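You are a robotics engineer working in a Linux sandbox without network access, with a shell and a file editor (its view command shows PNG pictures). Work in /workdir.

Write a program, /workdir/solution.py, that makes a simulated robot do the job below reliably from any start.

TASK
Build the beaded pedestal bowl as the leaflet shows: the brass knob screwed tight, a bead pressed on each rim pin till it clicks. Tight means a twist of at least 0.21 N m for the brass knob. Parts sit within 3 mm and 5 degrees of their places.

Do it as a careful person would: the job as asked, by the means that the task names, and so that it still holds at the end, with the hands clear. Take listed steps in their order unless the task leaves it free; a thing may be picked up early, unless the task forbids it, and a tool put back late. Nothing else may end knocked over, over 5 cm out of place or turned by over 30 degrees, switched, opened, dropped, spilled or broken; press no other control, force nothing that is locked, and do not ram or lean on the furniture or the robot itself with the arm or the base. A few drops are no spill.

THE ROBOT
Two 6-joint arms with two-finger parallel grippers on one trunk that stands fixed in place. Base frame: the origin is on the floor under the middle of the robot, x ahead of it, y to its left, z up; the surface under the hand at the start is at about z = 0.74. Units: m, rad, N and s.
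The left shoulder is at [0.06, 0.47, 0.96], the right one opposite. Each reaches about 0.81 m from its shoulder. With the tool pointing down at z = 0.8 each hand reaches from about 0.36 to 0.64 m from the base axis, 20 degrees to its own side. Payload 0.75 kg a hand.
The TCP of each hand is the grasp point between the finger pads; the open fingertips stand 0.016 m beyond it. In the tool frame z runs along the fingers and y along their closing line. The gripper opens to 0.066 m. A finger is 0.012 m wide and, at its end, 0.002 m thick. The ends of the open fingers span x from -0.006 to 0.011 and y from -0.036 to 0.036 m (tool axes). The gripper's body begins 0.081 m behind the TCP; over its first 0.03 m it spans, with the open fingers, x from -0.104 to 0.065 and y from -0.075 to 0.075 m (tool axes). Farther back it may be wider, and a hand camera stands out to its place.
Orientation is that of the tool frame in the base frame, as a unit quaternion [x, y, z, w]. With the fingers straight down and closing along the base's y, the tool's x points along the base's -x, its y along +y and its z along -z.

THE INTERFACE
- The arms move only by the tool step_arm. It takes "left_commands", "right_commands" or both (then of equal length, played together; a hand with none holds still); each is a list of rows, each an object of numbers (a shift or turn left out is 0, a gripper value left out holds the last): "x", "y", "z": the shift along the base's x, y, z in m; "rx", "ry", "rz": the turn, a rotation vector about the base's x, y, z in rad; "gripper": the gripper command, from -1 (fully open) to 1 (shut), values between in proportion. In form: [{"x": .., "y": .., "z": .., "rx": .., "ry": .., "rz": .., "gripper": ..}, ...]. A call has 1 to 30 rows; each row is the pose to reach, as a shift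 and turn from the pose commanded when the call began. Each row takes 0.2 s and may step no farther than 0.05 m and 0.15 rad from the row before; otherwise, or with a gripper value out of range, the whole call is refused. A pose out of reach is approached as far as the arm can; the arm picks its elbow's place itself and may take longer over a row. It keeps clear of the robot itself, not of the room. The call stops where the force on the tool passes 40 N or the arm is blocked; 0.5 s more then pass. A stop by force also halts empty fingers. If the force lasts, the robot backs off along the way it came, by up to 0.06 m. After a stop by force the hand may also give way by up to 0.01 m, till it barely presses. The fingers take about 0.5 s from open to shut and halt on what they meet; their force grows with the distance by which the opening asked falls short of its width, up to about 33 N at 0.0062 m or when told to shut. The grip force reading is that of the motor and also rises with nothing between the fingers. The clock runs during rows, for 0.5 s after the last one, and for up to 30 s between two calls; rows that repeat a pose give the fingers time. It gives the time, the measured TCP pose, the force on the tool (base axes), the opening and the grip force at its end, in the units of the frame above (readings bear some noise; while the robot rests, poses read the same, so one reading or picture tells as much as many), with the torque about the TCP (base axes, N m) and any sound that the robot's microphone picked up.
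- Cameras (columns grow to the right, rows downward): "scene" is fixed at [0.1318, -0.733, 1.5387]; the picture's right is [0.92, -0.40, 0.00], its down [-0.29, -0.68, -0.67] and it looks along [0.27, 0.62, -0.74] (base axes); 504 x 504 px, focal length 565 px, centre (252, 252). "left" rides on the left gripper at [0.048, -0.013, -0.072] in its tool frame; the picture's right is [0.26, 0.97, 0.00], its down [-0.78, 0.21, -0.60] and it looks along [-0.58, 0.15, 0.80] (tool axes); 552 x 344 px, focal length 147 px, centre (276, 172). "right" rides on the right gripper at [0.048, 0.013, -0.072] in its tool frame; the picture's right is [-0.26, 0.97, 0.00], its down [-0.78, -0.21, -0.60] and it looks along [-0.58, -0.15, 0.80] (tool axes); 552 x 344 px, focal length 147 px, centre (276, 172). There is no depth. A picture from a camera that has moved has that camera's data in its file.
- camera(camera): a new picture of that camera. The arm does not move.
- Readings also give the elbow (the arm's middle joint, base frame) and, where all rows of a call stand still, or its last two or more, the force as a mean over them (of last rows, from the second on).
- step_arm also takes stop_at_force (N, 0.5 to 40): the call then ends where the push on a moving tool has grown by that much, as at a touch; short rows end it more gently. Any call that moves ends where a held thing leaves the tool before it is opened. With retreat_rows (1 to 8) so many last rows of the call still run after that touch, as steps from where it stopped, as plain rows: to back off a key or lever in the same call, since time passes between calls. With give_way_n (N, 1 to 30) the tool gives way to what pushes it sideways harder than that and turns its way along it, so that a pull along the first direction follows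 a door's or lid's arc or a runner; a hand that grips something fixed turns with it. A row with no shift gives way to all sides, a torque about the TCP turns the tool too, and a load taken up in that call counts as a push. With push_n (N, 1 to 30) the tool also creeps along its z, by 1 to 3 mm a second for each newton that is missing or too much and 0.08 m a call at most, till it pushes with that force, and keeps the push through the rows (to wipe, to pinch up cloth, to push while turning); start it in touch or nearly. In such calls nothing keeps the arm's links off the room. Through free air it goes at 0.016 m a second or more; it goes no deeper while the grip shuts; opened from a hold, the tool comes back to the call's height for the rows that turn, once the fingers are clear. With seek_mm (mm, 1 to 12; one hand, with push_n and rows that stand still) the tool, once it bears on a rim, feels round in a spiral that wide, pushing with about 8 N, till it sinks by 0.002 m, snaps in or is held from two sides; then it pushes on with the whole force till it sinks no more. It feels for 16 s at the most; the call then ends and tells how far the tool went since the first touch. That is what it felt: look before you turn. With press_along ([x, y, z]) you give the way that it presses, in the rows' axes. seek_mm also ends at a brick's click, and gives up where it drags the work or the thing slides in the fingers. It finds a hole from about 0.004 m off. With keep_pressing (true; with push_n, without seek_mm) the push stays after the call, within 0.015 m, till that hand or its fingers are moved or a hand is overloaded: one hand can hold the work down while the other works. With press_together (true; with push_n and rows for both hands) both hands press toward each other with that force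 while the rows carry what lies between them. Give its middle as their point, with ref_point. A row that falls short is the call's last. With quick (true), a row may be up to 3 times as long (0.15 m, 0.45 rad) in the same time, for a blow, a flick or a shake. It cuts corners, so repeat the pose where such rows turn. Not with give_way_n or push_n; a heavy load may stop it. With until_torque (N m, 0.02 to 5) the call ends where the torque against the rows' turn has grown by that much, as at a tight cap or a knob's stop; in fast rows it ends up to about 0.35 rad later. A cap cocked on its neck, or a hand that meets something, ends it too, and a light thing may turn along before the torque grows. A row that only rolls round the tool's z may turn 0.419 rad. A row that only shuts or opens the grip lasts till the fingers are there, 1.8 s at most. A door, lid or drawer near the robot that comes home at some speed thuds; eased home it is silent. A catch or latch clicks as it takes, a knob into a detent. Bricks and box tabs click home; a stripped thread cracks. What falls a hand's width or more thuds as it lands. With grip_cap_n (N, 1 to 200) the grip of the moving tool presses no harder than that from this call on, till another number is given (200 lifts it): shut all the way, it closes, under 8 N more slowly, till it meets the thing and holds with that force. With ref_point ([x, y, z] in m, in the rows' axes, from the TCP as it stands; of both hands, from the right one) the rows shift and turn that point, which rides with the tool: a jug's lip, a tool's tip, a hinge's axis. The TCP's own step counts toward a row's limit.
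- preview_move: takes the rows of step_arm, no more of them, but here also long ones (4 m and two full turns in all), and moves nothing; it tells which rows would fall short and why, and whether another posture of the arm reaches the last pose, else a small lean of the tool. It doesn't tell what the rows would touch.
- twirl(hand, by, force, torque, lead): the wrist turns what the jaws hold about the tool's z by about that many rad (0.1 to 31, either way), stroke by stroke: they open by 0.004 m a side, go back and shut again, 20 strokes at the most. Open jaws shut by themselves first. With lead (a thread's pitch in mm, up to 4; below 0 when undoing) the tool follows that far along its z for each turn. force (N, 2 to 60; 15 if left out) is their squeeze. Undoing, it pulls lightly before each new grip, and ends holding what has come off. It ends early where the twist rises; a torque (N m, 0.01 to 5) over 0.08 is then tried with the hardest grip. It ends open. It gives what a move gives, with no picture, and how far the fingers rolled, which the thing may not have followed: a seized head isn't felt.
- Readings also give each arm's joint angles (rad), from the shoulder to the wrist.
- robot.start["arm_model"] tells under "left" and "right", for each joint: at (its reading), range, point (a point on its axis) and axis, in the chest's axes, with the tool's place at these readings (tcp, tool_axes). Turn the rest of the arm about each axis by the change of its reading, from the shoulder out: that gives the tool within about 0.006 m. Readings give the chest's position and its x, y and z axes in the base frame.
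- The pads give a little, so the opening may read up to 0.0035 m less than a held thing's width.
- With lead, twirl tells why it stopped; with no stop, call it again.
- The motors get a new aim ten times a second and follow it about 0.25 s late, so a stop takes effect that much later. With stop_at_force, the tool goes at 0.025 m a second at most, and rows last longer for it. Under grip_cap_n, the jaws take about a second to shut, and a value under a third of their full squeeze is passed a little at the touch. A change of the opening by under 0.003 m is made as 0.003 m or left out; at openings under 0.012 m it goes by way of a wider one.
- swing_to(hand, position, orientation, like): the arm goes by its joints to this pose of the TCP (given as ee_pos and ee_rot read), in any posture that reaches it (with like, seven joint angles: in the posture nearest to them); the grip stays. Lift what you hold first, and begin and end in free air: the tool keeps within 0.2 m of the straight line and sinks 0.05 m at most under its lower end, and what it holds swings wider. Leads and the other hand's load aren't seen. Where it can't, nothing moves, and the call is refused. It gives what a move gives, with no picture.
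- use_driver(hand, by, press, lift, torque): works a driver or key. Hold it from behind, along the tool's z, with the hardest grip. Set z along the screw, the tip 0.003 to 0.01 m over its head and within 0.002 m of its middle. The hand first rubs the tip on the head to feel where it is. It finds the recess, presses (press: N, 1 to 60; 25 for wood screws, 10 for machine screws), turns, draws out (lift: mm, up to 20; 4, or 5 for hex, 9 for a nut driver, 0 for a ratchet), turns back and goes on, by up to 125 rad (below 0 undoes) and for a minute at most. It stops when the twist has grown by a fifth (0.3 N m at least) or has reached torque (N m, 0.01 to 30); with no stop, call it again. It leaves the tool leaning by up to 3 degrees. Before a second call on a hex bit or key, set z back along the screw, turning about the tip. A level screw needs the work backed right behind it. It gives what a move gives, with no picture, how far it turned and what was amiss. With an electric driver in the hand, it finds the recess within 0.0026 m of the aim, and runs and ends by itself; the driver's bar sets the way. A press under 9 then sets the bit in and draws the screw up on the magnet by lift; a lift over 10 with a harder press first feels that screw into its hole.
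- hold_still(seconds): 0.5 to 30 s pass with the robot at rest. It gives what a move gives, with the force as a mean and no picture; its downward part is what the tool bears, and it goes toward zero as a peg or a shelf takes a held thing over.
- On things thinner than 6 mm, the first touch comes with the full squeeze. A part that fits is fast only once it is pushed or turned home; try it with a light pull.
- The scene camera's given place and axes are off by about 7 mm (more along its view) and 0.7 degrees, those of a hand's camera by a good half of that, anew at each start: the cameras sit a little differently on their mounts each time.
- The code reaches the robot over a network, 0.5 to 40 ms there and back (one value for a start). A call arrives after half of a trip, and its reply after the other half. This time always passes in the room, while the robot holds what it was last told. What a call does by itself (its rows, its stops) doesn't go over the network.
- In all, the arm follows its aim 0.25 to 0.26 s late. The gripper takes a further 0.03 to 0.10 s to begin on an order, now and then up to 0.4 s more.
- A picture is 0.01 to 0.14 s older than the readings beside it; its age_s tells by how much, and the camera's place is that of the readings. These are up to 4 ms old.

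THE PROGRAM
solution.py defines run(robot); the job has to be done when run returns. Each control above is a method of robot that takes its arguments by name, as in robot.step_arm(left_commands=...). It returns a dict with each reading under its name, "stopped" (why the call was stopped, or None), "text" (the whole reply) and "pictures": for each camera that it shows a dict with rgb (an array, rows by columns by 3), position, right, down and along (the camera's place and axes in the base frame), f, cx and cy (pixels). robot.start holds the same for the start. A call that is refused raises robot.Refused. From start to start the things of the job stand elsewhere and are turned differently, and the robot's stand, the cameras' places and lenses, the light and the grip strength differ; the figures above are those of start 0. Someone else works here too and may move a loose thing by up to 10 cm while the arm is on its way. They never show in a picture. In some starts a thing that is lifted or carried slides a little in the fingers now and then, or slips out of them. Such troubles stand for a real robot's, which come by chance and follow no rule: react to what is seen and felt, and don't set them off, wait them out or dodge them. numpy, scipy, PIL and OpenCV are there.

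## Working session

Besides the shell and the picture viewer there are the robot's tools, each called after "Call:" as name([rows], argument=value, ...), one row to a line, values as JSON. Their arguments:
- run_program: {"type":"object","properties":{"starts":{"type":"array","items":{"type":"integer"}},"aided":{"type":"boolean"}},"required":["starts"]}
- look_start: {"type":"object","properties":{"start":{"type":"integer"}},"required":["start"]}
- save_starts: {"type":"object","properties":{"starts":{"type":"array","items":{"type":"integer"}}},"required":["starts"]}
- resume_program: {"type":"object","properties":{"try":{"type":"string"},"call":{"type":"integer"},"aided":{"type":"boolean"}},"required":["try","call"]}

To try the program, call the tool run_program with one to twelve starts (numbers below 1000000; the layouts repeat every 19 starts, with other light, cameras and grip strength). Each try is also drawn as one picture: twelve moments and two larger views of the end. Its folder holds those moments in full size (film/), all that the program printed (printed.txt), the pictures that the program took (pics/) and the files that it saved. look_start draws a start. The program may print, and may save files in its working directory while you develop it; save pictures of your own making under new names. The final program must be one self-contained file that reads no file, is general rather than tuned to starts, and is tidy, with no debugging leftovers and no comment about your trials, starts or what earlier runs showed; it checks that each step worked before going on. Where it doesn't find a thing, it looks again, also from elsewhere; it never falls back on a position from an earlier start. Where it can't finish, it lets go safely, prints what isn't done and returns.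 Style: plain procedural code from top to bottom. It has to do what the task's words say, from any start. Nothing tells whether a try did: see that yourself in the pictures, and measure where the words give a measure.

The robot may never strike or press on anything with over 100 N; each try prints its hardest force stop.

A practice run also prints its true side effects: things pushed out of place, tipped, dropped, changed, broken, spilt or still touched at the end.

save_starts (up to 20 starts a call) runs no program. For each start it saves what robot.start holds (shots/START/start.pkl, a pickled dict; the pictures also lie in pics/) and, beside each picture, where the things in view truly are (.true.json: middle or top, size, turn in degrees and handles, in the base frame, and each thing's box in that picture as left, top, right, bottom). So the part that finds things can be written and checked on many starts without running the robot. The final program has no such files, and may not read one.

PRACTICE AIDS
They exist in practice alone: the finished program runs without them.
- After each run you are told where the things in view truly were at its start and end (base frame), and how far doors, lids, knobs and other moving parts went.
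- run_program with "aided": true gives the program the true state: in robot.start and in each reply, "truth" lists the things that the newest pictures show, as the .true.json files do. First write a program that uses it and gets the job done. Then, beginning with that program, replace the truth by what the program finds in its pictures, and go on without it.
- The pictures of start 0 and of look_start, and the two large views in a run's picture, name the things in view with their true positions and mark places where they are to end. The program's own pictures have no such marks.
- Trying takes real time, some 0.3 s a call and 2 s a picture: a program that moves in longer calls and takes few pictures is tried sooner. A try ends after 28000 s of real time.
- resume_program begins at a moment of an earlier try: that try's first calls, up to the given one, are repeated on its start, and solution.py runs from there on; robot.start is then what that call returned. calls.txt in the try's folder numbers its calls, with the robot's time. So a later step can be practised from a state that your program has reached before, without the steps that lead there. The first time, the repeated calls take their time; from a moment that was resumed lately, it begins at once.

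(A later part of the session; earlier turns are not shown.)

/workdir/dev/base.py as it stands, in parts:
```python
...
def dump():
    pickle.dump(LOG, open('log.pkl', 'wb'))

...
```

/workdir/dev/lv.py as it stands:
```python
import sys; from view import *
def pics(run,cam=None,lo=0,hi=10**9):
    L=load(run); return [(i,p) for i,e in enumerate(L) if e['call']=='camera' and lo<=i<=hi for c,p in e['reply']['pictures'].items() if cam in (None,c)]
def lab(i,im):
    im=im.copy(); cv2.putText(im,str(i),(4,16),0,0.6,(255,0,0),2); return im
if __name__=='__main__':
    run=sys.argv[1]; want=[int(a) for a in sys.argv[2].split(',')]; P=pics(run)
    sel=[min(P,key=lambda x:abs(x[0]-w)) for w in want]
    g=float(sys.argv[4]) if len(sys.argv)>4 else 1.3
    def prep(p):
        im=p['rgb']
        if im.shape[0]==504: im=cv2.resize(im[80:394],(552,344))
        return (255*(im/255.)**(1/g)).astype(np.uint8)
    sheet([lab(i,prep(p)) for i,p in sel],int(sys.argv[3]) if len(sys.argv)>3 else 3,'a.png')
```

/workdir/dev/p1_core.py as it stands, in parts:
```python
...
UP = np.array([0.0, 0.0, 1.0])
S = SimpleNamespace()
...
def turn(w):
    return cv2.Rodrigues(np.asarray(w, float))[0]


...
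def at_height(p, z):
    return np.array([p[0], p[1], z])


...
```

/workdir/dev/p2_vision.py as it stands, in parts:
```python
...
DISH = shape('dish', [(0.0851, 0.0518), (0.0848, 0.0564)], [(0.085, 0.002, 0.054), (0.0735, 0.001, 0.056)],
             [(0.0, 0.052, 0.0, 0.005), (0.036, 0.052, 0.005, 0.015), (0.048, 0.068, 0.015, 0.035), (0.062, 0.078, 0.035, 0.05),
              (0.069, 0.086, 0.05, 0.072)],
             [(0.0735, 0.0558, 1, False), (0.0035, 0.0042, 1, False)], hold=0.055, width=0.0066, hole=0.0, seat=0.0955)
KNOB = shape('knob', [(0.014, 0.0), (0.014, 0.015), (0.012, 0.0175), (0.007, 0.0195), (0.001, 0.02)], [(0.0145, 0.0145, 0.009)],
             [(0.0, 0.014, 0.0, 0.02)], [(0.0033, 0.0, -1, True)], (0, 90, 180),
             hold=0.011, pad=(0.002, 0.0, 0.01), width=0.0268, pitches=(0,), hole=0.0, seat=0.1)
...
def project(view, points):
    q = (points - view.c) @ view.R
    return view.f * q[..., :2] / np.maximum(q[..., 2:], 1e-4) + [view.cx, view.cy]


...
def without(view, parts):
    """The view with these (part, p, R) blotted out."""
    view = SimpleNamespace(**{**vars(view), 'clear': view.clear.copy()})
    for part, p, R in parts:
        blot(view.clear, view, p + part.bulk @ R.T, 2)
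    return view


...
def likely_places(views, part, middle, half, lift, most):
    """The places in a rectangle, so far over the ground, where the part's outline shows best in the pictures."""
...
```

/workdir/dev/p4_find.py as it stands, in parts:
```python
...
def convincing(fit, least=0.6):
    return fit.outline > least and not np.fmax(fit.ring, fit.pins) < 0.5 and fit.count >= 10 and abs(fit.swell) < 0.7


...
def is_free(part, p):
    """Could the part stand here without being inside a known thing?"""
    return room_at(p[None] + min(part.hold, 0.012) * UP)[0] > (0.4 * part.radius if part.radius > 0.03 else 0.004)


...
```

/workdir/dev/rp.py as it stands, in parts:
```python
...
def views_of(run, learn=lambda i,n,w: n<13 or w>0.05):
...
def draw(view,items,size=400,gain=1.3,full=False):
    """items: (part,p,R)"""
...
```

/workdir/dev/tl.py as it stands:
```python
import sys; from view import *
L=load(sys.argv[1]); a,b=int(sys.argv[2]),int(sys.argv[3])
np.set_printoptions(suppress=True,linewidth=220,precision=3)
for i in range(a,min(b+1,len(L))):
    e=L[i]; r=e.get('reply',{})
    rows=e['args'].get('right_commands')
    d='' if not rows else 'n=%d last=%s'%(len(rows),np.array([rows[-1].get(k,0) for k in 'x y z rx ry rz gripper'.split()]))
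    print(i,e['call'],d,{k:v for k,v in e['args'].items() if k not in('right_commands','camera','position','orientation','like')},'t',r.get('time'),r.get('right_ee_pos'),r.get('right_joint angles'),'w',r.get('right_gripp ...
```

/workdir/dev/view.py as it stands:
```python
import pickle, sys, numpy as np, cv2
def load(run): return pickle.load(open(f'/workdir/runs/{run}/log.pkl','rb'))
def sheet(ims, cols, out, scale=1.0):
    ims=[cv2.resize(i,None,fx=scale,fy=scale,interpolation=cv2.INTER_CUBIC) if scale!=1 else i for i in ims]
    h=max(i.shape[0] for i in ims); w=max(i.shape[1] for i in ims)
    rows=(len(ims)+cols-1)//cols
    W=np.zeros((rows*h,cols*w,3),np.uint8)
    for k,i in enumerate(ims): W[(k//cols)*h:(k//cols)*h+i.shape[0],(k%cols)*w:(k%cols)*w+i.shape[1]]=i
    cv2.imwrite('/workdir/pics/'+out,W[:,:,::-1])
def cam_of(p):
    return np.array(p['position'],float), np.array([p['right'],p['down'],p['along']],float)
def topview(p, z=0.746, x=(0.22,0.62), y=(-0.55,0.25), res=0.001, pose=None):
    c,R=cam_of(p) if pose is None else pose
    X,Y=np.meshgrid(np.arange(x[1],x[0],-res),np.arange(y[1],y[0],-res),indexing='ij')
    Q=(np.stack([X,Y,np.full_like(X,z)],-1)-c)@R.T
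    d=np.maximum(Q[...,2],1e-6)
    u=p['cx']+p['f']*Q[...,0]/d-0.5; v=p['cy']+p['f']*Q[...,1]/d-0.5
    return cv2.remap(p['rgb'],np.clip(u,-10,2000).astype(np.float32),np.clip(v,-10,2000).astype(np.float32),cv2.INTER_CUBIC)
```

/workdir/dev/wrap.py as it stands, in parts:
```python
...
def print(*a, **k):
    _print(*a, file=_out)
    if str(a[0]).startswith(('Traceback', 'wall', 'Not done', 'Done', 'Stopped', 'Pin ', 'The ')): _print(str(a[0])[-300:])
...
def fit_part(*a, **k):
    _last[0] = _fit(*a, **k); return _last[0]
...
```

```bash
cd /workdir/dev; python tl.py 033_start9 408 420 | cut -c1-330; python - <<'E'
from view import *
import numpy as np
np.set_printoptions(suppress=True,linewidth=200,precision=3)
L=load('033_start9')
for i in (414,415,416):
    e=L[i]; print(i,e['call'])
    if 'right_commands' in e['args']:
        for r in e['args']['right_commands']: print('  ',np.array([r.get(k,0) for k in 'x y z rx ry rz gripper'.split()]))
    print(e['reply']['text'][:600] if i==416 else '')
print(L[0]['reply']['arm_model']['right'])
E
```

```text
408 camera  {} t None None None w None F None   
409 step_arm n=2 last=[ 0.058  0.006 -0.004  0.047 -0.069 -0.046  0.   ] {} t 721.6 [0.23, -0.4161, 0.9138] [0.131, -0.417, 0.0, 2.505, 0.171, 1.154, -2.34] w 0.0656 F [-4.1, -0.5, -0.6]   
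410 step_arm n=2 last=[ 0.032 -0.003 -0.003  0.021 -0.015 -0.024  0.   ] {} t 722.6 [0.2604, -0.4192, 0.9088] [0.082, -0.312, 0.0, 2.44, 0.194, 1.098, -2.388] w 0.0656 F [-4.2, -0.6, 0.0]   
411 step_arm n=30 last=[-0.016  0.043  0.013 -0.612 -0.106 -3.02  -1.   ] {} t 729.2 [0.2475, -0.3812, 0.9228] [0.511, -0.096, 0.0, 2.224, -0.072, 1.419, 1.206] w 0.0656 F [-4.3, -2.5, -1.6]   
412 step_arm n=14 last=[-0.128 -0.03   0.012 -0.224  0.05  -0.909 -1.   ] {} t 732.5 [0.1436, -0.4129, 0.9293] [0.442, -0.394, 0.0, 2.512, 0.08, 1.525, 2.004] w 0.0656 F [5.0, 2.2, 0.0]   
413 camera  {} t None None None w None F None   
414 step_arm n=2 last=[ 0.03  -0.001 -0.019 -0.044  0.013  0.049  0.   ] {} t 734.5 [0.1666, -0.4147, 0.9107] [0.433, -0.234, 0.0, 2.47, 0.028, 1.456, 1.972] w 0.0656 F [-4.0, -1.5, 0.4]   
415 step_arm n=2 last=[ 0.032  0.008 -0.021 -0.015  0.001  0.016  0.   ] {} t 735.5 [0.2003, -0.4059, 0.8904] [0.426, -0.07, 0.0, 2.384, 0.003, 1.381, 1.963] w 0.0656 F [-4.4, -1.7, 1.0]   
416 step_arm n=13 last=[ 0.14   0.064 -0.138  0.196 -0.282 -0.289 -1.   ] {} t 738.1 [0.3955, -0.3367, 0.7695] [0.375, 0.553, 0.0, 1.847, 0.007, 0.995, 2.129] w 0.059 F [3.0, 2.2, -1.1] stopped in row 10 (right hand): the force on the tool passed its limit at 54 N (the readings are from after the stop); the commanded pose is now
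417 camera  {} t None None None w None F None   
418 step_arm n=8 last=[ 0.16   0.029  0.012 -0.094 -0.063  0.033  0.   ] {} t 740.9 [0.553, -0.3146, 0.7739] [0.346, 0.99, 0.0, 0.948, -0.106, 1.442, 2.112] w 0.0572 F [-19.0, -7.1, 2.2]   
419 step_arm n=10 last=[ 0.209  0.059  0.015 -0.054 -0.178  0.081  0.   ] {} t 742.0 [0.589, -0.3118, 0.7734] [0.342, 1.129, 0.0, 0.665, -0.143, 1.539, 2.122] w 0.0565 F [15.5, 4.8, -0.6] stopped in row 3 (right hand): the force on the tool passed its limit at 42 N (the readings are from after the stop); the commanded pose is no
420 swing_to  {'hand': 'right'} t None None None w None F None   it found no way there; nothing moved
414 step_arm
   [ 0.014 -0.001 -0.011 -0.024  0.004  0.028  0.   ]
   [ 0.03  -0.001 -0.019 -0.044  0.013  0.049  0.   ]

415 step_arm
   [ 0.019  0.006 -0.011  0.004 -0.016  0.01   0.   ]
   [ 0.032  0.008 -0.021 -0.015  0.001  0.016  0.   ]

416 step_arm
   [ 0.02   0.009 -0.018  0.023 -0.034 -0.013 -1.   ]
   [ 0.045  0.018 -0.034  0.032 -0.075 -0.037 -1.   ]
   [ 0.071  0.027 -0.049  0.04  -0.116 -0.06  -1.   ]
   [ 0.098  0.035 -0.065  0.049 -0.157 -0.083 -1.   ]
   [ 0.124  0.043 -0.08   0.059 -0.198 -0.106 -1.   ]
   [ 0.151  0.051 -0.094  0.069 -0.239 -0.127 -1.   ]
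   [ 0.178  0.059 -0.109  0.08  -0.28  -0.149 -1.   ]
   [ 0.205  0.067 -0.123  0.092 -0.322 -0.169 -1.   ]
   [ 0.232  0.075 -0.138  0.103 -0.363 -0.189 -1.   ]
   [ 0.202  0.07  -0.138  0.125 -0.335 -0.211 -1.   ]
   [ 0.181  0.067 -0.138  0.148 -0.318 -0.235 -1.   ]
   [ 0.16   0.065 -0.138  0.172 -0.3   -0.261 -1.   ]
   [ 0.14   0.064 -0.138  0.196 -0.282 -0.289 -1.   ]
time: 738.1
left_ee_pos: [0.3321, 0.4469, 1.0372]
left_ee_rot: [0.002, 1.0, -0.003, -0.005]
left_force: [-0.4, -0.6, -0.1]
left_wrist_torque: [-0.03, -0.01, 0.01]
left_gripper_width: 0.066
left_gripper_force: 0.1
left_joint angles: [0.08, -0.274, 0.0, 1.937, 0.007, 1.487, 0.075]
left_elbow: [0.036, 0.472, 1.2648]
right_ee_pos: [0.3955, -0.3367, 0.7695]
right_ee_rot: [0.764, 0.632, -0.12, -0.041]
right_force: [3.0, 2.2, -1.1]
right_wrist_torque: [-0.07, 0.09, 0.01]
right_gripper_width: 0.059
right_gripper_force: 0.1
right_joint angles: [0.375, 0.553, 0.0, 1.847, 0.007, 0.995, 2.129]
right_elbow
{'at': [0.0637, -0.22183, 0.0, 1.74952, 0.0014, 1.62734, 0.06161], 'range': [[-3.05433, 3.05433], [-1.81514, 1.22173], [0.0, 0.0], [0.03491, 3.10669], [-3.05433, 3.05433], [-1.8326, 2.19911], [-3.05433, 3.05433]], 'point': [[0.06, -0.47, -0.048], [0.06, -0.47, 0.0], [0.06, -0.47, 0.0], [0.0521, -0.4705, 0.3058], [0.2515, -0.4578, 0.3144], [0.3512, -0.4514, 0.3187], [0.3498, -0.4514, 0.2139]], 'axis': [[0.0, 0.0, 1.0], [-0.0636, 0.998, 0.0], [0.0, 0.0, 0.0], [-0.0636, 0.998, 0.0], [0.9971, 0.0635, 0.0431], [-0.0636, 0.998, 0.0014], [-0.0136, 0.0006, -0.9999]], 'slides': [False, False, False, False, False, False, False], 'tcp': [0.3486, -0.4513, 0.1189], 'tool_axes': [[-0.9999, -0.0014, 0.0128], [-0.0014, 1.0, 0.0006], [-0.0128, 0.0006, -0.9999]]}
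```

```bash
cd /workdir/dev; python - <<'E'
from view import *
import numpy as np, re, glob, collections
L=load('033_start9')
print([k for k in L[412]['reply']])
for i in (404,405,406,407,409,410,411,412):
    e=L[i]; 
    if e['call']=='camera': continue
    t=e['reply']['text']; print(i,[l for l in t.split('\n') if not re.match(r'(time|left_|right_|chest)',l)], e['reply']['right_ee_pos'],e['reply']['right_joint angles'])
C=collections.Counter()
for f in sorted(glob.glob('/workdir/runs/03[13]_*/log.pkl')):
    L=pickle.load(open(f,'rb'))
    for e in L:
        if 'reply' in e and e['call'] not in('camera','start'):
            for l in e['reply']['text'].split('\n'):
                if not re.match(r'(time|left_|right_|chest)',l): C[(f.split('/')[-2][:3],re.sub(r'[-\d.]+','#',l)[:170])]+=1
for k,v in C.most_common(): print(v,k)
E
```

```text
['stopped', 'text', 'time', 'left_ee_pos', 'left_ee_rot', 'left_force', 'left_wrist_torque', 'left_gripper_width', 'left_gripper_force', 'left_joint angles', 'left_elbow', 'right_ee_pos', 'right_ee_rot', 'right_force', 'right_wrist_torque', 'right_gripper_width', 'right_gripper_force', 'right_joint angles', 'right_elbow', 'right hand out of reach, approached as far as the arm can', "right joints allow a turn about the tool's z of", 'chest position', 'chest axes', 'pictures']
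404 ["right joints allow a turn about the tool's z of: [0.349, -5.585]"] [0.2256, -0.3879, 0.9064] [0.368, -0.243, 0.0, 2.402, 0.089, 1.243, 2.602]
405 ["right joints allow a turn about the tool's z of: [0.349, -5.585]"] [0.2911, -0.3741, 0.9024] [0.34, -0.119, 0.0, 2.271, 0.073, 1.114, 2.588]
406 ["right joints allow a turn about the tool's z of: [3.84, -2.269]"] [0.2582, -0.4213, 0.9332] [0.206, -0.332, 0.0, 2.358, 0.038, 1.236, -0.761]
407 ["right hand out of reach, approached as far as the arm can: row 17 (row 17: the arm would meet the robot's body; short by 0.02 m and 0.017 rad)", "right joints allow a turn about the tool's z of: [0.0, -0.698]"] [0.1778, -0.4236, 0.9192] [0.176, -0.595, 0.0, 2.601, 0.131, 1.285, -2.299]
409 ["right joints allow a turn about the tool's z of: [5.411, -0.698]"] [0.23, -0.4161, 0.9138] [0.131, -0.417, 0.0, 2.505, 0.171, 1.154, -2.34]
410 ["right joints allow a turn about the tool's z of: [5.411, -0.524]"] [0.2604, -0.4192, 0.9088] [0.082, -0.312, 0.0, 2.44, 0.194, 1.098, -2.388]
411 ["right joints allow a turn about the tool's z of: [1.745, -4.189]"] [0.2475, -0.3812, 0.9228] [0.511, -0.096, 0.0, 2.224, -0.072, 1.419, 1.206]
412 ["right hand out of reach, approached as far as the arm can: row 14 (row 14: the arm would meet the robot's body; short by 0.02 m and 0.07 rad)", "right joints allow a turn about the tool's z of: [1.047, 0.0]"] [0.1436, -0.4129, 0.9293] [0.442, -0.394, 0.0, 2.512, 0.08, 1.525, 2.004]
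3671 ('031', "right joints allow a turn about the tool's z of: [#, #]")
1075 ('033', "right joints allow a turn about the tool's z of: [#, #]")
84 ('031', 'heard: snap')
76 ('033', 'stops so far: #, the hardest at # N')
46 ('033', 'hardest press of base, trunk or arm so far: # N')
22 ('033', 'stopped in row # (right hand): the force on the tool passed its limit at # N (the readings are from after the stop); the commanded pose is now the measured one')
18 ('033', 'right hand out of reach, approached as far as the arm can: row # (row #: joint # at its end (# is at the shoulder); short by # m and # rad)')
14 ('033', "right hand out of reach, approached as far as the arm can: row # (row #: the arm would meet the robot's body; short by # m and # rad)")
8 ('031', "left joints allow a turn about the tool's z of: [#, #]")
7 ('031', 'stopped in row # (right hand): the torque grew by the amount asked; the commanded pose is now the measured one')
7 ('033', 'right hand out of reach, approached as far as the arm can: row # (row #: the arm is stretched; short by # m and # rad)')
5 ('033', 'stopped (right hand): the force on the tool passed its limit at # N (the readings are from after the stop); the commanded pose is now the measured one')
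4 ('033', "left joints allow a turn about the tool's z of: [#, #]")
4 ('033', 'stops so far: #')
3 ('033', 'heard: thud')
2 ('033', 'the right upper arm leant on something, up to # N')
1 ('031', "right hand out of reach, approached as far as the arm can: row # (row #: the arm can't take that pose from this posture; short by # m and # rad)")
1 ('033', 'stopped in row # (right hand): the arm was blocked (upper arm on something outside); the commanded pose is now the measured one')
```

```bash
cd /workdir/dev; python tl.py 033_start1 210 220 | cut -c1-300; python - <<'E'
from view import *
import numpy as np, re, glob
np.set_printoptions(suppress=True,linewidth=200,precision=3)
Q=[];P=[];E=[]
for f in sorted(glob.glob('/workdir/runs/031_*/log.pkl')):
    L=pickle.load(open(f,'rb'))
    for i,e in enumerate(L):
        r=e.get('reply',{})
        if i>3 and 'right_ee_pos' in r:
            Q.append(r['right_joint angles']);P.append(r['right_ee_pos']);E.append(r['right_elbow'])
        if any('out of reach' in k for k in r): print(f,i,[ (k,v) for k,v in r.items() if 'out of reach' in k], r['right_joint angles'])
for A in (Q,P,E): A=np.array(A); print(A.min(0),A.max(0))
E
```

```text
210 step_arm n=3 last=[ 0.011  0.019  0.065  0.005 -0.123 -0.004  0.   ] {} t 380.2 [0.5135, -0.3342, 0.9688] [0.377, 0.106, 0.0, 1.871, -0.354, 0.627, 0.449] w 0.066 F [0.6, -0.6, -4.4]   
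211 step_arm n=27 last=[-0.341  0.064 -0.144 -0.195  0.049 -1.733 -1.   ] {} t 386.2 [0.1745, -0.2624, 0.8478] [1.14, 0.386, 0.0, 2.012, -0.087, 1.485, 2.697] w 0.066 F [0.0, 0.9, 1.9]   
212 camera  {} t None None None w None F None   
213 step_arm n=7 last=[ 0.126  0.061  0.087 -0.132 -0.009 -0.096  0.   ] {} t 388.5 [0.2994, -0.2047, 0.9297] [0.951, 0.628, 0.0, 1.321, -0.232, 2.044, 2.573] w 0.066 F [-3.9, -5.8, -0.2]   
214 step_arm n=2 last=[0.024 0.036 0.012 0.016 0.042 0.024 0.   ] {} t 389.5 [0.3201, -0.1714, 0.9381] [0.951, 0.768, 0.0, 1.037, -0.239, 2.189, 2.496] w 0.066 F [-5.0, -7.8, -0.3]   
215 step_arm n=30 last=[-0.146 -0.15   0.016  0.727  0.705  2.699 -1.   ] {} t 396.1 [0.1767, -0.3205, 0.9575] [0.681, -0.634, 0.0, 2.496, 0.237, 1.152, -0.583] w 0.066 F [2.4, 3.3, 0.6]   
216 step_arm n=26 last=[-0.127 -0.029 -0.106  0.126 -0.046  1.254 -1.   ] {} t 400.8 [0.1135, -0.3763, 0.9445] [0.468, -0.792, 0.0, 2.632, 0.304, 1.45, -2.009] w 0.066 F [-0.9, -1.1, 3.3]   
217 camera  {} t None None None w None F None   
218 step_arm n=25 last=[-0.008  0.008 -0.009  0.057 -0.04  -1.679 -1.   ] {} t 405.5 [0.1791, -0.3989, 0.9562] [0.44, -0.988, 0.0, 2.651, 0.073, 1.19, -0.457] w 0.066 F [10.3, -0.6, -0.8] stopped in row 20 (right hand): the arm was blocked (upper arm on something outside); the commanded pose is now 
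219 camera  {} t None None None w None F None   
220 swing_to  {'hand': 'right'} t None None None w None F None   it found no way there; nothing moved
/workdir/runs/031_start9/log.pkl 243 [('right hand out of reach, approached as far as the arm can', "row 1 (row 1: the arm can't take that pose from this posture; short by 0.0 m and 0.07 rad)")] [0.703, 0.6, 0.0, 1.328, 0.01, 1.182, -1.927]
[-0.297 -0.175  0.     0.241 -0.405  0.333 -2.517] [1.094 1.175 0.    2.454 0.904 1.744 2.646]
[ 0.24  -0.51   0.764] [0.575 0.108 1.001]
[ 0.065 -0.501  1.021] [ 0.284 -0.21   1.266]
```

```bash
cd /workdir/dev; python lv.py 033_start5 128,130,133,136,139,142 3
```

```text
(no output)
```

View /workdir/pics/a.png

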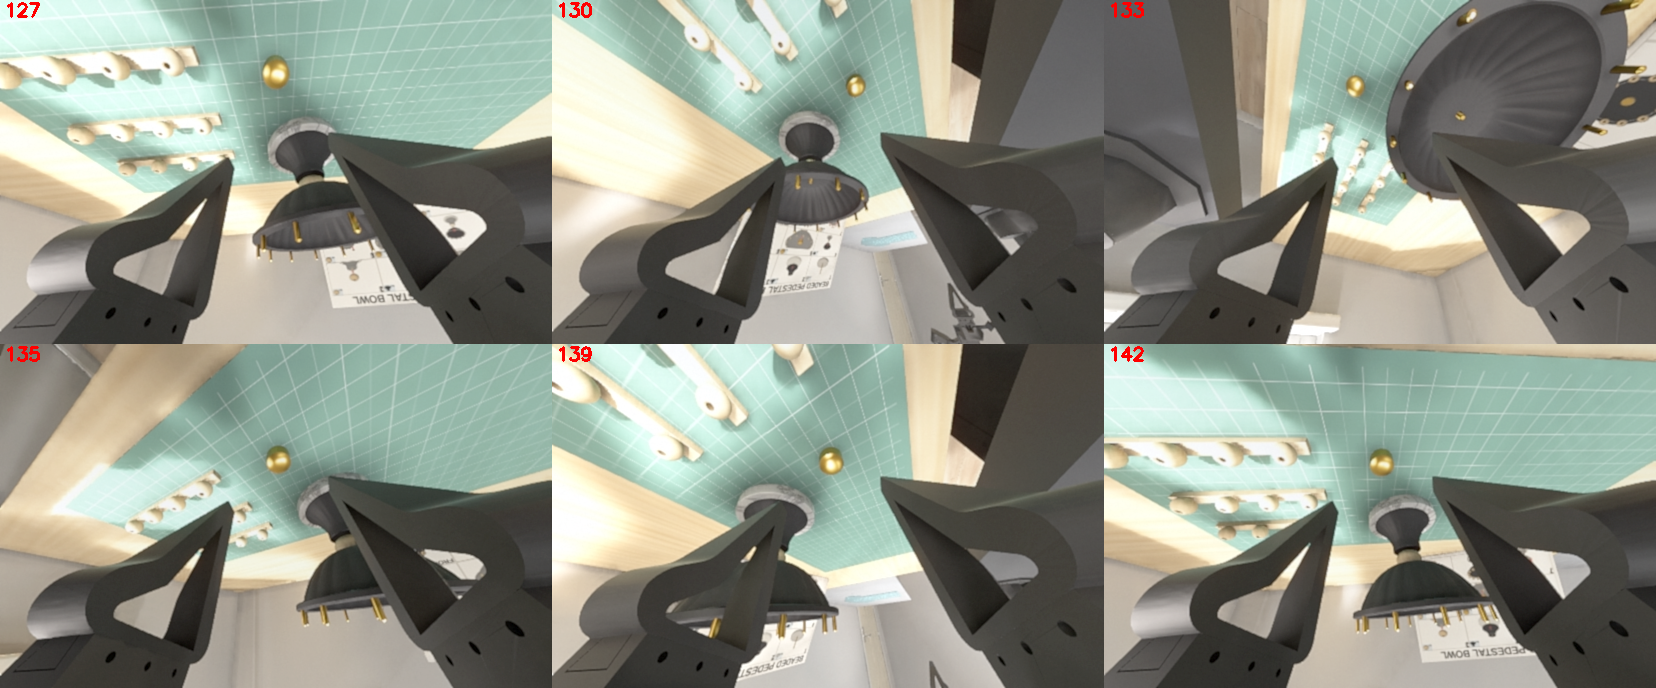

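```bash
cd /workdir/dev; ls ../runs/033_start5 ../runs/032_start1; cat > t3.py <<'E'
from rp import *
import os
def cached(run,upto):
    f='/tmp/v_%s.pkl'%run
    if os.path.exists(f): 
        V,st=pickle.load(open(f,'rb')); vars(S).update(st); return V
    global load
    import rp, view
    L=view.load(run)[:upto]; old=rp.load; rp.load=lambda r: L
    V=views_of(run); rp.load=old
    pickle.dump((V,{k:v for k,v in vars(S).items() if k!='robot'}),open(f,'wb')); return V
CASES={'033_start1':(200,(122,130),(-.100,-.048,0)),'033_start2':(200,(139,149),None),'033_start5':(200,(134,142),(-.071,-.043,0)),'033_start9':(300,(284,289),(.043,.008,.1))}
if __name__=='__main__':
    for run,(u,(a,b),p) in CASES.items():
        V=cached(run,u); print(run,[k for k in V if a-12<=k<=b])
E
python t3.py; grep -n "places_round\|fit_any" ../runs/033_start2/trace.txt | head -5;  grep -n "places_round\|fit_any\|^search" ../runs/033_start9/trace.txt | head -20
```

```text
../runs/032_start1:
calls.txt
film
film.png
log.pkl
pics
printed.txt
solution.py
trace.txt

../runs/033_start5:
calls.txt
film
film.png
log.pkl
pics
printed.txt
solution.py
state_dish.pkl
state_stock.pkl
trace.txt
033_start1 [115, 118, 121, 124, 127, 130]
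033_start2 [128, 132, 135, 138, 141, 145, 149]
033_start5 [127, 130, 133, 135, 139, 142]
033_start9 [273, 276, 279, 281, 283, 285, 287, 289]
55:places_round knob [-100.  -50.    0.] -> [[-35, 18, 0], [13, -183, 0], [-221, -111, -6], [-224, 27, -6], [-65, -177, 0]] #138
56:fit_any_way 3 views centre [-35.4  19.4   4.9] axis [-0.01  0.01 -1.  ] sw -0.33 out 1.00 ring 0.15 pins nan n 221 #149
57:fit_any_way 3 views centre [   7.6 -186.2    8.4] axis [-0.16 -0.07 -0.98] sw 0.69 out 0.45 ring 0.21 pins nan n 108 #159
58:places_round knob [ 50.   0. 100.] -> [] #166
59:places_round knob [-100.   20.    0.] -> [[-35, 19, 0], [-20, 19, 0], [-62, -131, 0]] #175
12:places_round foot [-86. 126.   0.] -> [[-84, 128, 0]] #45
13:fit_any_way 3 views centre [-84.9 128.2  44.8] axis [-0.  0.  1.] sw -0.27 out 1.00 ring 1.00 pins nan n 264 #54
14:search foot centre [-84.9 128.2  44.8] axis [-0.  0.  1.] #54
38:places_round collar [-24.  13.   0.] -> [[-85, 30, 0], [116, -48, 0], [-175, 9, -6], [125, -6, 0], [-172, -63, -6]] #100
39:fit_any_way 3 views centre [-84.1  30.   13.2] axis [-0.01 -0.01  1.  ] sw -0.11 out 1.00 ring 0.92 pins nan n 260 #110
40:search collar centre [-84.1  30.   13.2] axis [-0.01 -0.01  1.  ] #110
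64:places_round dish [ 29. 200.   0.] -> [[28, 199, 0]] #160
65:fit_any_way 3 views centre [ 27.9 200.2  54.9] axis [-0.  0.  1.] sw -0.18 out 0.97 ring 0.88 pins 0.85 n 564 #166
66:search dish centre [ 27.9 200.2  54.9] axis [-0.  0.  1.] #166
84:places_round dish [-55. 222.   0.] -> [[-53, 215, 0]] #216
85:fit_any_way 3 views centre [-52.4 215.3  55.1] axis [-0. -0.  1.] sw -0.25 out 0.98 ring 0.89 pins 0.98 n 544 #222
86:search dish centre [-52.4 215.3  55.1] axis [-0. -0.  1.] #222
116:places_round knob [50. -0.  0.] -> [] #276
117:places_round knob [ 50.  -0. 100.] -> [[43, 8, 100]] #283
118:fit_any_way 3 views centre [ 36.9   8.2 113.5] axis [ 0.97  0.2  -0.16] sw 0.23 out 0.26 ring 0.00 pins nan n 47 #289
119:places_round knob [25. 20.  0.] -> [[177, 157, -6], [132, -20, 0], [87, -107, 0]] #297
120:fit_any_way 3 views centre [123.8 -19.2  19.6] axis [-0.01  0.95  0.31] sw 0.25 out 0.76 ring 0.10 pins nan n 156 #305
121:places_round knob [150.  20.   0.] -> [[224, 94, -6], [278, 181, -6], [50, 97, 0], [236, 148, -6]] #314
122:places_round knob [-100.   20.    0.] -> [[-218, 16, -6], [-218, 46, -6], [7, -122, 0], [-218, 103, -6], [-218, -14, -6]] #323
123:fit_any_way 3 views centre [-217.9   12.5   -1.1] axis [-1.   -0.06  0.04] sw 0.17 out 0.36 ring 0.19 pins nan n 61 #333
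```

```bash
cd /workdir/dev; cat > t4.py <<'E'
from t3 import *
def crop(view,p,half=0.03,size=270):
    u=project(view,np.array(p)); d=(np.array(p)-view.c)@view.R[:,2]; r=view.f*half/d; s=size/(2*r)
    M=np.array([[s,0,-s*(u[0]-r-.5)-.5],[0,s,-s*(u[1]-r-.5)-.5]])
    return cv2.warpAffine(view.rgb,M,(size,size),flags=cv2.INTER_CUBIC)
if __name__=='__main__':
  ims=[]
  for run,ks,p in (('033_start1',[115,118,121,124,127,130],(-.099,-.047,.01)),('033_start2',[132,135,138,141,145,149],(-.035,.019,.01)),('033_start5',[127,130,133,135,139,142],(-.069,-.041,.01)),('033_start9',[279,281,283,285,287,289],(.043,.008,.11))):
    V=cached(run,0)
    for k in ks: ims.append(crop(V[k],p)); 
  sheet(ims,6,'a.png')
E
python t4.py
```

```text
(no output)
```

View /workdir/pics/a.png

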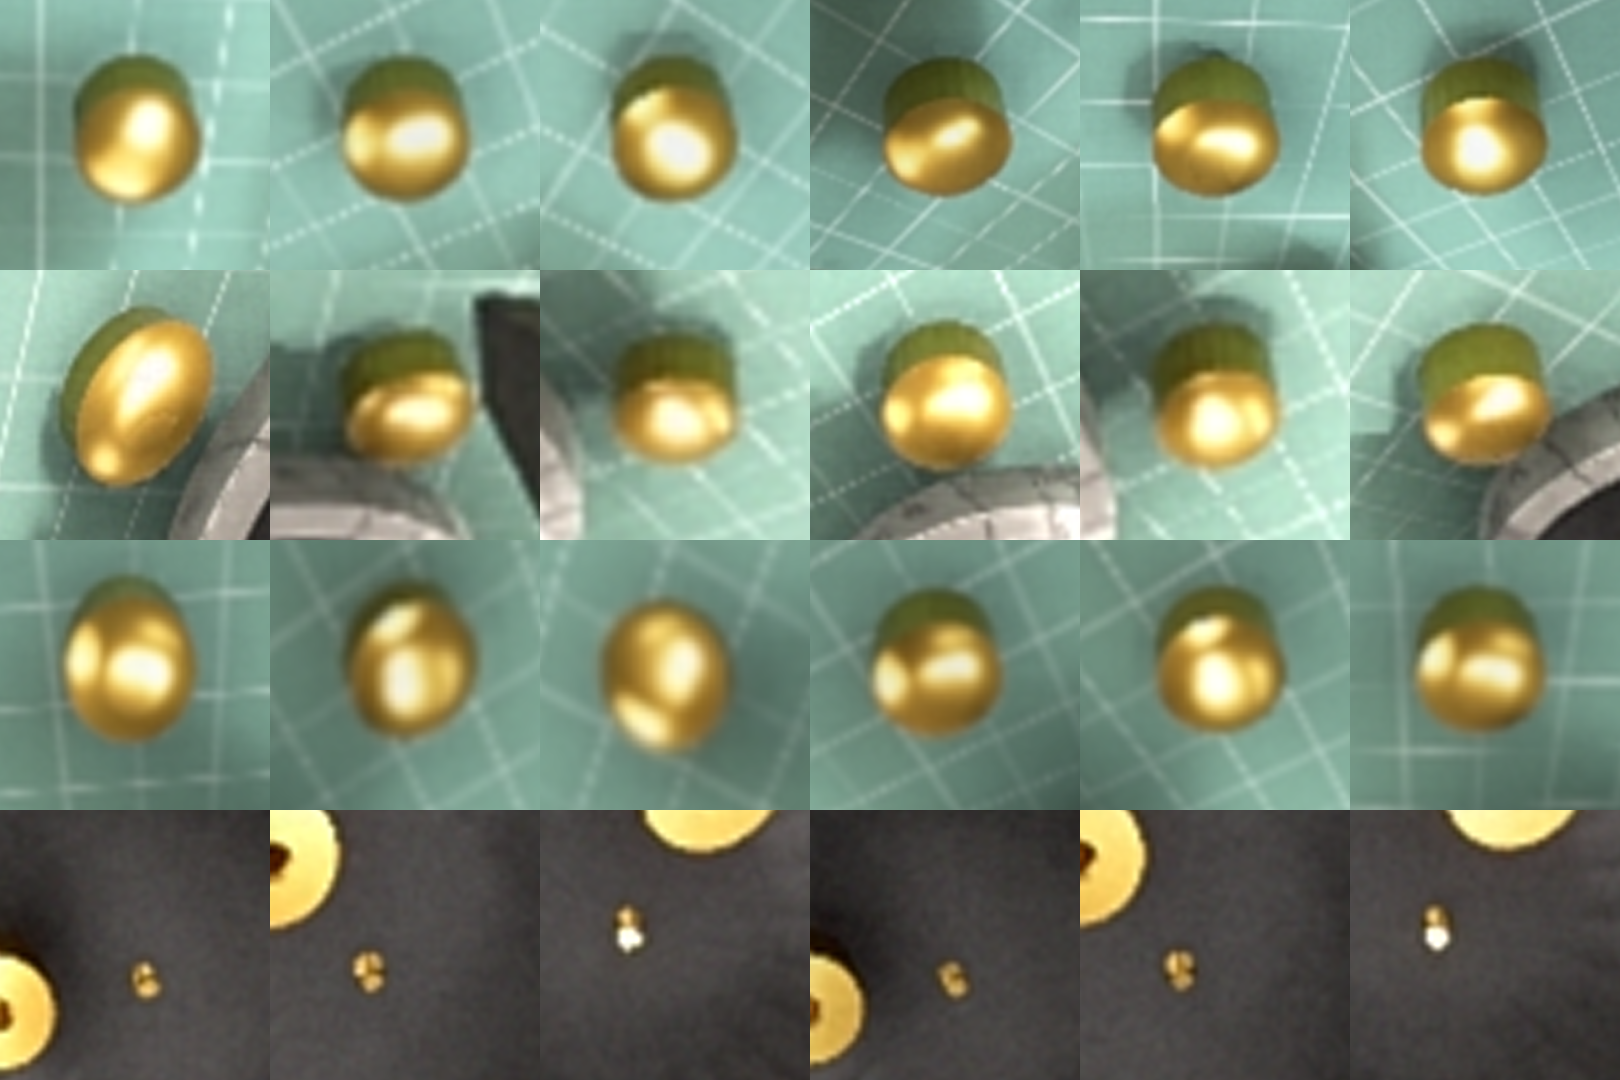

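```bash
cd /workdir/dev; cat > t5.py <<'E'
from t3 import *
import time
def fits_any(views, part, p, spread, reaches=(7, 5, 3, 2, 2)):
    fits = []
    for lean in np.radians(part.tilts):
        sides = np.arange(-2, 2) * np.pi / 24 if part is DISH else np.arange(12 if np.sin(lean) > 0.1 else 1) * np.pi / 6
        for R in (turn(side * UP) @ turn([0, lean, 0]) for side in sides):
            start = at_height(p - part.hold * R[:, 2], p[2] - (part.bulk if part is DISH else part.skin).dot(R[2]).min())
            fits.append(fit_part(views, part, start, R, spread, reaches=reaches))
    return fits
def show(f,part): return 'c %s ax %s sw %.2f out %.2f ring %.2f n %d %s'%(np.round((f.p+part.hold*f.R[:,2])*1000,1),f.R[:,2],f.swell,f.outline,f.ring,f.count,'OK' if convincing(f) else '')
def stock(run):
    st=pickle.load(open('/workdir/runs/%s/state_dish.pkl'%run,'rb'))
    for t in st['things']: t.part=globals()[t.part.name.upper()]
    S.things=[t for t in st['things'] if t.part is not KNOB]; S.dish=st['dish']; S.plinth=st['plinth']
if __name__=='__main__':
  for run,wide,close,spot in (('033_start1',[115,118,121],[124,127,130],(-.099,-.047,0)),('033_start2',[132,135,138],[141,145,149],(-.1,-.05,0)),('033_start5',[127,130,133],[135,139,142],(-.025,-.042,0)),('033_start9',[279,281,283],[285,287,289],(.05,0,.1))):
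    V=cached(run,0); stock(run); W=[V[k] for k in wide]; C=[V[k] for k in close]; print(run)
    if spot[2]==0: W=[without(v,[(DISH,S.dish.p,S.dish.R)]) for v in W]
    L=likely_places(W,KNOB,spot[:2],(.04,.04) if spot[2] else (.16,.16),spot[2],25)
    L=[(p,s) for p,s in L if spot[2] or is_free(KNOB,p)][:4]
    for n,(p,s) in enumerate(L):
        t=time.time(); F=sorted(fits_any(W,KNOB,p,[.004,.004,.0005,.02,.02,.2],(4,3,2)),key=lambda f:-f.count)
        print('  ',np.round(p*1000),'%.2f'%s,is_free(KNOB,p),show(F[0],KNOB),'%.1fs'%(time.time()-t))
        if n==0 or spot[2]:
            for f in sorted(fits_any(C,KNOB,p,[.004,.004,.0005,.02,.02,.2]),key=lambda f:-f.count)[:3]: print('        close',show(f,KNOB))
E
python t5.py
```

```text
033_start1
   [-100.  -48.    0.] 0.77 True c [-98.4 -47.   11.3] ax [0.01 0.01 1.  ] sw -0.40 out 1.00 ring nan n 216 OK 0.1s
        close c [-98.5 -47.   11.2] ax [0.01 0.01 1.  ] sw -0.44 out 0.99 ring nan n 212 OK
        close c [-98.8 -47.1   4.9] ax [-0.01 -0.   -1.  ] sw -0.42 out 0.96 ring 0.10 n 212 
        close c [-96.5 -46.6   8.9] ax [ 0.97  0.24 -0.09] sw -0.55 out 0.80 ring 0.12 n 157 
   [   8. -183.    0.] 0.25 True c [   5.9 -180.9   14.4] ax [ 0.89 -0.46  0.01] sw 0.11 out 0.56 ring 0.07 n 95  0.1s
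   [ -64. -180.    0.] 0.22 True c [ -64.7 -180.7   14.1] ax [ 0.77 -0.64  0.  ] sw 0.21 out 0.61 ring 0.22 n 101  0.2s
   [-217.  -36.   -6.] 0.20 True c [-218.4  -38.9    2.8] ax [ 0.02 -0.   -1.  ] sw 0.61 out 0.29 ring 0.09 n 39  0.1s
033_start2
   [-35.  18.   0.] 0.75 True c [-36.   19.6   6.2] ax [-0.   -0.01 -1.  ] sw -0.34 out 1.00 ring 0.02 n 192  0.2s
        close c [-35.7  19.5   5.5] ax [-0.01  0.   -1.  ] sw -0.33 out 1.00 ring 0.15 n 221 
        close c [-35.3  19.3  11.5] ax [-0. -0.  1.] sw -0.34 out 1.00 ring nan n 215 OK
        close c [-36.4  16.1   9.3] ax [-0.16 -0.99 -0.06] sw -0.42 out 0.83 ring 0.00 n 149 
   [   7. -177.    0.] 0.25 True c [   4.9 -177.4   14.7] ax [ 0.85 -0.53  0.01] sw 0.16 out 0.62 ring 0.28 n 84  0.1s
   [-224.   27.   -6.] 0.21 True c [-223.4   24.6    7.6] ax [-0.99  0.17 -0.  ] sw 0.10 out 0.38 ring 0.22 n 46  0.1s
   [-221. -111.   -6.] 0.21 True c [-214.8 -109.     8.2] ax [0.61 0.79 0.  ] sw 0.93 out 0.53 ring nan n 42  0.1s
033_start5
   [-71. -43.   0.] 0.79 True c [-70.8 -42.   11.2] ax [ 0.01 -0.    1.  ] sw -0.37 out 0.99 ring nan n 213 OK 0.1s
        close c [-71.5 -42.2   5.6] ax [-0.01 -0.   -1.  ] sw -0.47 out 1.00 ring 0.08 n 219 
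        close c [-70.8 -42.   11.4] ax [0. 0. 1.] sw -0.41 out 1.00 ring nan n 215 OK
        close c [-70.4 -41.9  12.7] ax [ 1.    0.09 -0.03] sw -0.59 out 0.67 ring 0.09 n 127 
   [100.  62.   0.] 0.24 True c [98.  63.4 14. ] ax [0.72 0.69 0.  ] sw -0.30 out 1.00 ring 0.60 n 23 OK 0.1s
   [  73. -172.    0.] 0.20 True c [  73.5 -173.8    9.1] ax [ 0.  0. -1.] sw 0.19 out 0.64 ring 0.12 n 63  0.1s
   [ -59. -145.    0.] 0.20 True c [ -61.  -145.2    9. ] ax [ 0.  0. -1.] sw -0.23 out 0.42 ring 0.02 n 75  0.1s
033_start9
   [ 19. -19. 100.] 0.76 False c [ 19.4 -19.7 110. ] ax [0.02 0.04 1.  ] sw -0.26 out 0.89 ring nan n 193 OK 0.1s
        close c [ 19.6 -19.8 109.8] ax [0.02 0.04 1.  ] sw -0.24 out 0.89 ring nan n 192 OK
        close c [ 19.6 -18.8 107.7] ax [ 0.01  0.01 -1.  ] sw -1.21 out 0.32 ring 0.33 n 86 
        close c [ 22.2 -18.2 113. ] ax [ 0.5   0.86 -0.01] sw -0.90 out 0.45 ring nan n 70 
   [ 43.   8. 100.] 0.21 True c [ 37.2   8.  113.7] ax [ 0.98  0.22 -0.  ] sw 0.03 out 0.32 ring 0.00 n 50  0.1s
        close c [ 36.7   7.7 113.9] ax [ 0.96  0.28 -0.  ] sw 0.11 out 0.29 ring 0.00 n 46 
        close c [ 36.3   7.5 114.1] ax [0.94 0.34 0.  ] sw 0.14 out 0.29 ring 0.00 n 45 
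        close c [ 35.8   6.1 111.4] ax [-0.01 -0.    1.  ] sw 0.25 out 0.16 ring nan n 34 
   [ 70. -10. 100.] 0.17 True c [ 68.4  -9.1 114.1] ax [ 0.97  0.24 -0.  ] sw 0.01 out 0.19 ring 0.00 n 34  0.2s
        close c [ 67.8  -9.4 114.2] ax [0.93 0.36 0.  ] sw -0.07 out 0.23 ring 0.00 n 41 
        close c [ 64.8  -5.4 114.1] ax [-0.35  0.94 -0.  ] sw 0.02 out 0.21 ring nan n 36 
        close c [ 66.7 -10.5 114. ] ax [ 0.35 -0.94  0.  ] sw 0.16 out 0.21 ring 0.00 n 36 
   [ 55.  -7. 100.] 0.16 True c [ 60.5  -8.5 113.8] ax [ 0.99  0.17 -0.  ] sw -0.11 out 0.15 ring 0.00 n 26  0.1s
        close c [ 48.1 -16.8 109.2] ax [ 0. -0. -1.] sw -0.17 out 0.20 ring 0.00 n 44 
        close c [ 50.4 -14.3 113.9] ax [0.63 0.77 0.  ] sw 0.05 out 0.26 ring 0.00 n 42 
        close c [ 50.7 -14.4 113.9] ax [ 0.82 -0.57 -0.  ] sw 0.05 out 0.22 ring 0.00 n 35 
```

```bash
cd /workdir/dev; cat > t6.py <<'E'
from view import *
import numpy as np
for s in (1,2,9):
    L=load('032_start%d'%s); seen={}
    for i,e in enumerate(L):
        for t in e.get('reply',{}).get('truth',[]) or []:
            if 'knob' in t['name'] or 'bead' in t['name']: seen[t['name']]=(i,t)
    print(s)
    for n,(i,t) in seen.items():
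        if 'knob' in n or t.get('tilt',0)>3: print('  ',i,{k:v for k,v in t.items() if k not in('box',)})
E
python t6.py | cut -c1-260; cat > t7.py <<'E'
from t5 import *
V=cached('033_start9',0); stock('033_start9'); C=[V[k] for k in (279,281,283)]
ims=[]
for z in (0.095,0.1):
  for sp in ([.004,.004,.003,.1,.1,.2],):
    f=fits_any(C,KNOB,np.array([.0195,-.0197,z]),sp)[-1]; print(show(f,KNOB))
    ims+=[draw(v,[(KNOB,f.p,f.R)],270,1.0) for v in C]
sheet(ims,6,'a.png')
E
python t7.py
```

```text
1
   171 {'name': 'brass knob', 'centre': [0.355, -0.099, 0.76], 'size': [0.028, 0.028, 0.02], 'yaw': 117.0, 'tilt': 90, 'foot_top_z': [0.74, 0.78]}
2
   188 {'name': 'brass knob', 'centre': [0.359, -0.178, 0.756], 'size': [0.028, 0.028, 0.02], 'yaw': -90.0, 'tilt': 0, 'foot_top_z': [0.746, 0.766]}
9
   176 {'name': 'brass knob', 'centre': [0.292, -0.224, 0.756], 'size': [0.028, 0.028, 0.02], 'yaw': 23.0, 'tilt': 180, 'foot_top_z': [0.746, 0.766]}
c [ 19.4 -20.1 103. ] ax [-0.03 -0.15 -0.99] sw -0.35 out 0.88 ring 1.00 n 237 OK
c [ 21.2 -18.2 106.5] ax [ 0.22  0.08 -0.97] sw -1.02 out 0.44 ring 0.62 n 124 
```

View /workdir/pics/a.png

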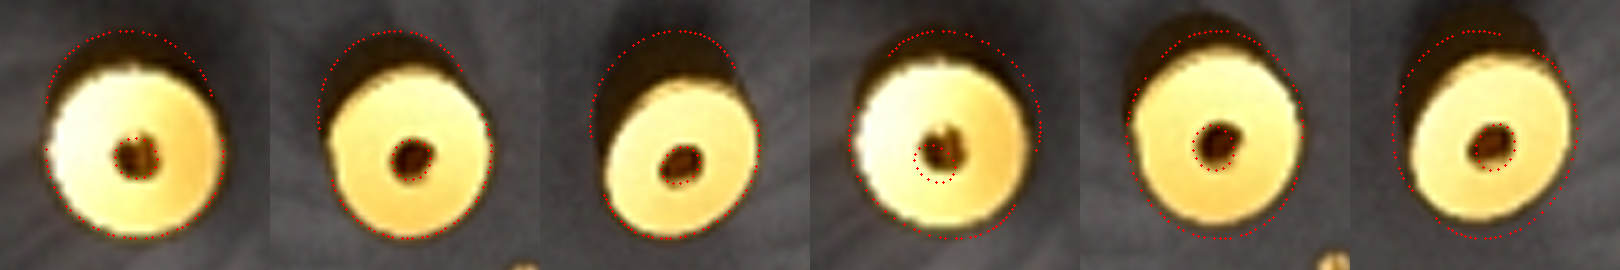

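```bash
cd /workdir/dev; sed -n 84,118p ../runs/033_start9/trace.txt | cut -c1-200; python lv.py 033_start9 269,273,279,283 2
```

```text
places_round dish [-55. 222.   0.] -> [[-53, 215, 0]] #216
fit_any_way 3 views centre [-52.4 215.3  55.1] axis [-0. -0.  1.] sw -0.25 out 0.98 ring 0.89 pins 0.98 n 544 #222
search dish centre [-52.4 215.3  55.1] axis [-0. -0.  1.] #222
plan_grip dish lean [33. -1.] yaw -1 #222
confirm dish True p [-52.1 215.9   0. ] tilt [-0.1 -0.1] sw -0.17 out 0.92 ring 0.88 pins 1.00 n 101 #224
confirm dish True p [-51.9 216.    0. ] tilt [-0.1 -0.1] sw 0.01 out 0.94 ring 0.86 pins 0.92 n 78 #226
settle miss [-0.1  0.   0.1] step [ 0.1 -0.5 -0.6] tcp [-53.7 144.   44.9] w 30.5 F [-0.5, -0.3, 1.4]  #230
see_held True held [-0.6 34.8 76.6] tilt [-0.6  1.5] last sw 0.08 out 0.42 ring 0.26 pins 0.29 n 19 #233
see_held True held [-0.6 34.6 76.5] tilt [-0.2  0.3] last sw 0.13 out 0.42 ring 0.17 pins 0.00 n 14 #236
see_stack True yaw 0.0 p [50.4  0.2 -0. ] tilt [-0. -0.] sw -0.31 out 1.00 ring nan pins nan n 59 #236
see_held True held [-1. 34. 76.] tilt [0.  0.1] last sw 0.00 out 0.21 ring 0.00 pins 0.00 n 4 #238
see_held True held [-0.9 34.2 76.2] tilt [-0.1 -0.3] last sw -0.03 out 0.21 ring 0.06 pins 0.00 n 6 #240
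settle miss [0.6 0.6 4.5] step [ 9.1 -1.4 -0.9] tcp [ 30.6 -67.8 158.7] w 6.6 F [2.2, 0.7, 0.9]  #243
thread_on True hole [-0.  -0.8 -4.4] tcp [ 30.  -68.6 150.7] w 6.6 F [1.5, 1.7, 1.9]  #244
see_held True held [-0.3 34.8 77.1] tilt [-0.3 -0.2] last sw 0.06 out 0.17 ring 0.14 pins 0.00 n 8 #247
let_go tcp [ 30.2 -68.7 140.4] w 29.6 F [-1.9, -0.9, 0.8]  #248
slide_down_rod True dish off [-0.3  1.1  1.8] #248
CHECKPOINT dish call 248
plan_grip knob lean [-0. -0.] yaw 169 #248
confirm knob True p [-99.8 -49.7  -0. ] tilt [-0.  0.] sw -0.19 out 0.93 ring nan pins nan n 67 #252
confirm knob True p [-99.9 -49.7  -0. ] tilt [-0.  0.] sw -0.17 out 0.95 ring nan pins nan n 58 #254
settle miss [-0.1  0.3  0.1] step [ 0.2 -2.3  0.5] tcp [-102.   -49.1   21.1] w 42.6 F [2.2, 3.0, -3.9]  #256
see_held True held [ 1.7 -0.  21.2] tilt [0.3 0.3] last sw -0.10 out 1.00 ring nan pins nan n 42 #259
see_held True held [ 1.5  0.1 21.1] tilt [0.8 1. ] last sw 0.06 out 0.98 ring nan pins nan n 40 #262
see_stack True yaw -30.6 p [49.7 -0.1 95.7] tilt [-0.  0.] sw -0.04 out 0.95 ring 0.75 pins 0.92 n 120 #262
INJ drop knob tcp base [0.4471, -0.1442, 0.927]
   !! injected slip None tcp [ 45.4   0.5 179.5] w 0.0 F [-0.9, -0.7, 0.6] STOP #264
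The knob slipped out of the fingers.
confirm knob False p [ 45.9  -1.5 105. ] tilt [-0. -0.] sw 0.09 out 0.17 ring nan pins nan n 12 #270
confirm knob False p [ 45.4  -2.7 105. ] tilt [-0. -0.] sw 0.06 out 0.10 ring nan pins nan n 7 #273
confirm knob False p [ 44.    0.3 105. ] tilt [-0.  0.] sw 0.15 out 0.08 ring nan pins nan n 6 #276
fell_into_place False [ 50.  -0. 105.] #276
places_round knob [50. -0.  0.] -> [] #276
places_round knob [ 50.  -0. 100.] -> [[43, 8, 100]] #283
fit_any_way 3 views centre [ 36.9   8.2 113.5] axis [ 0.97  0.2  -0.16] sw 0.23 out 0.26 ring 0.00 pins nan n 47 #289
```

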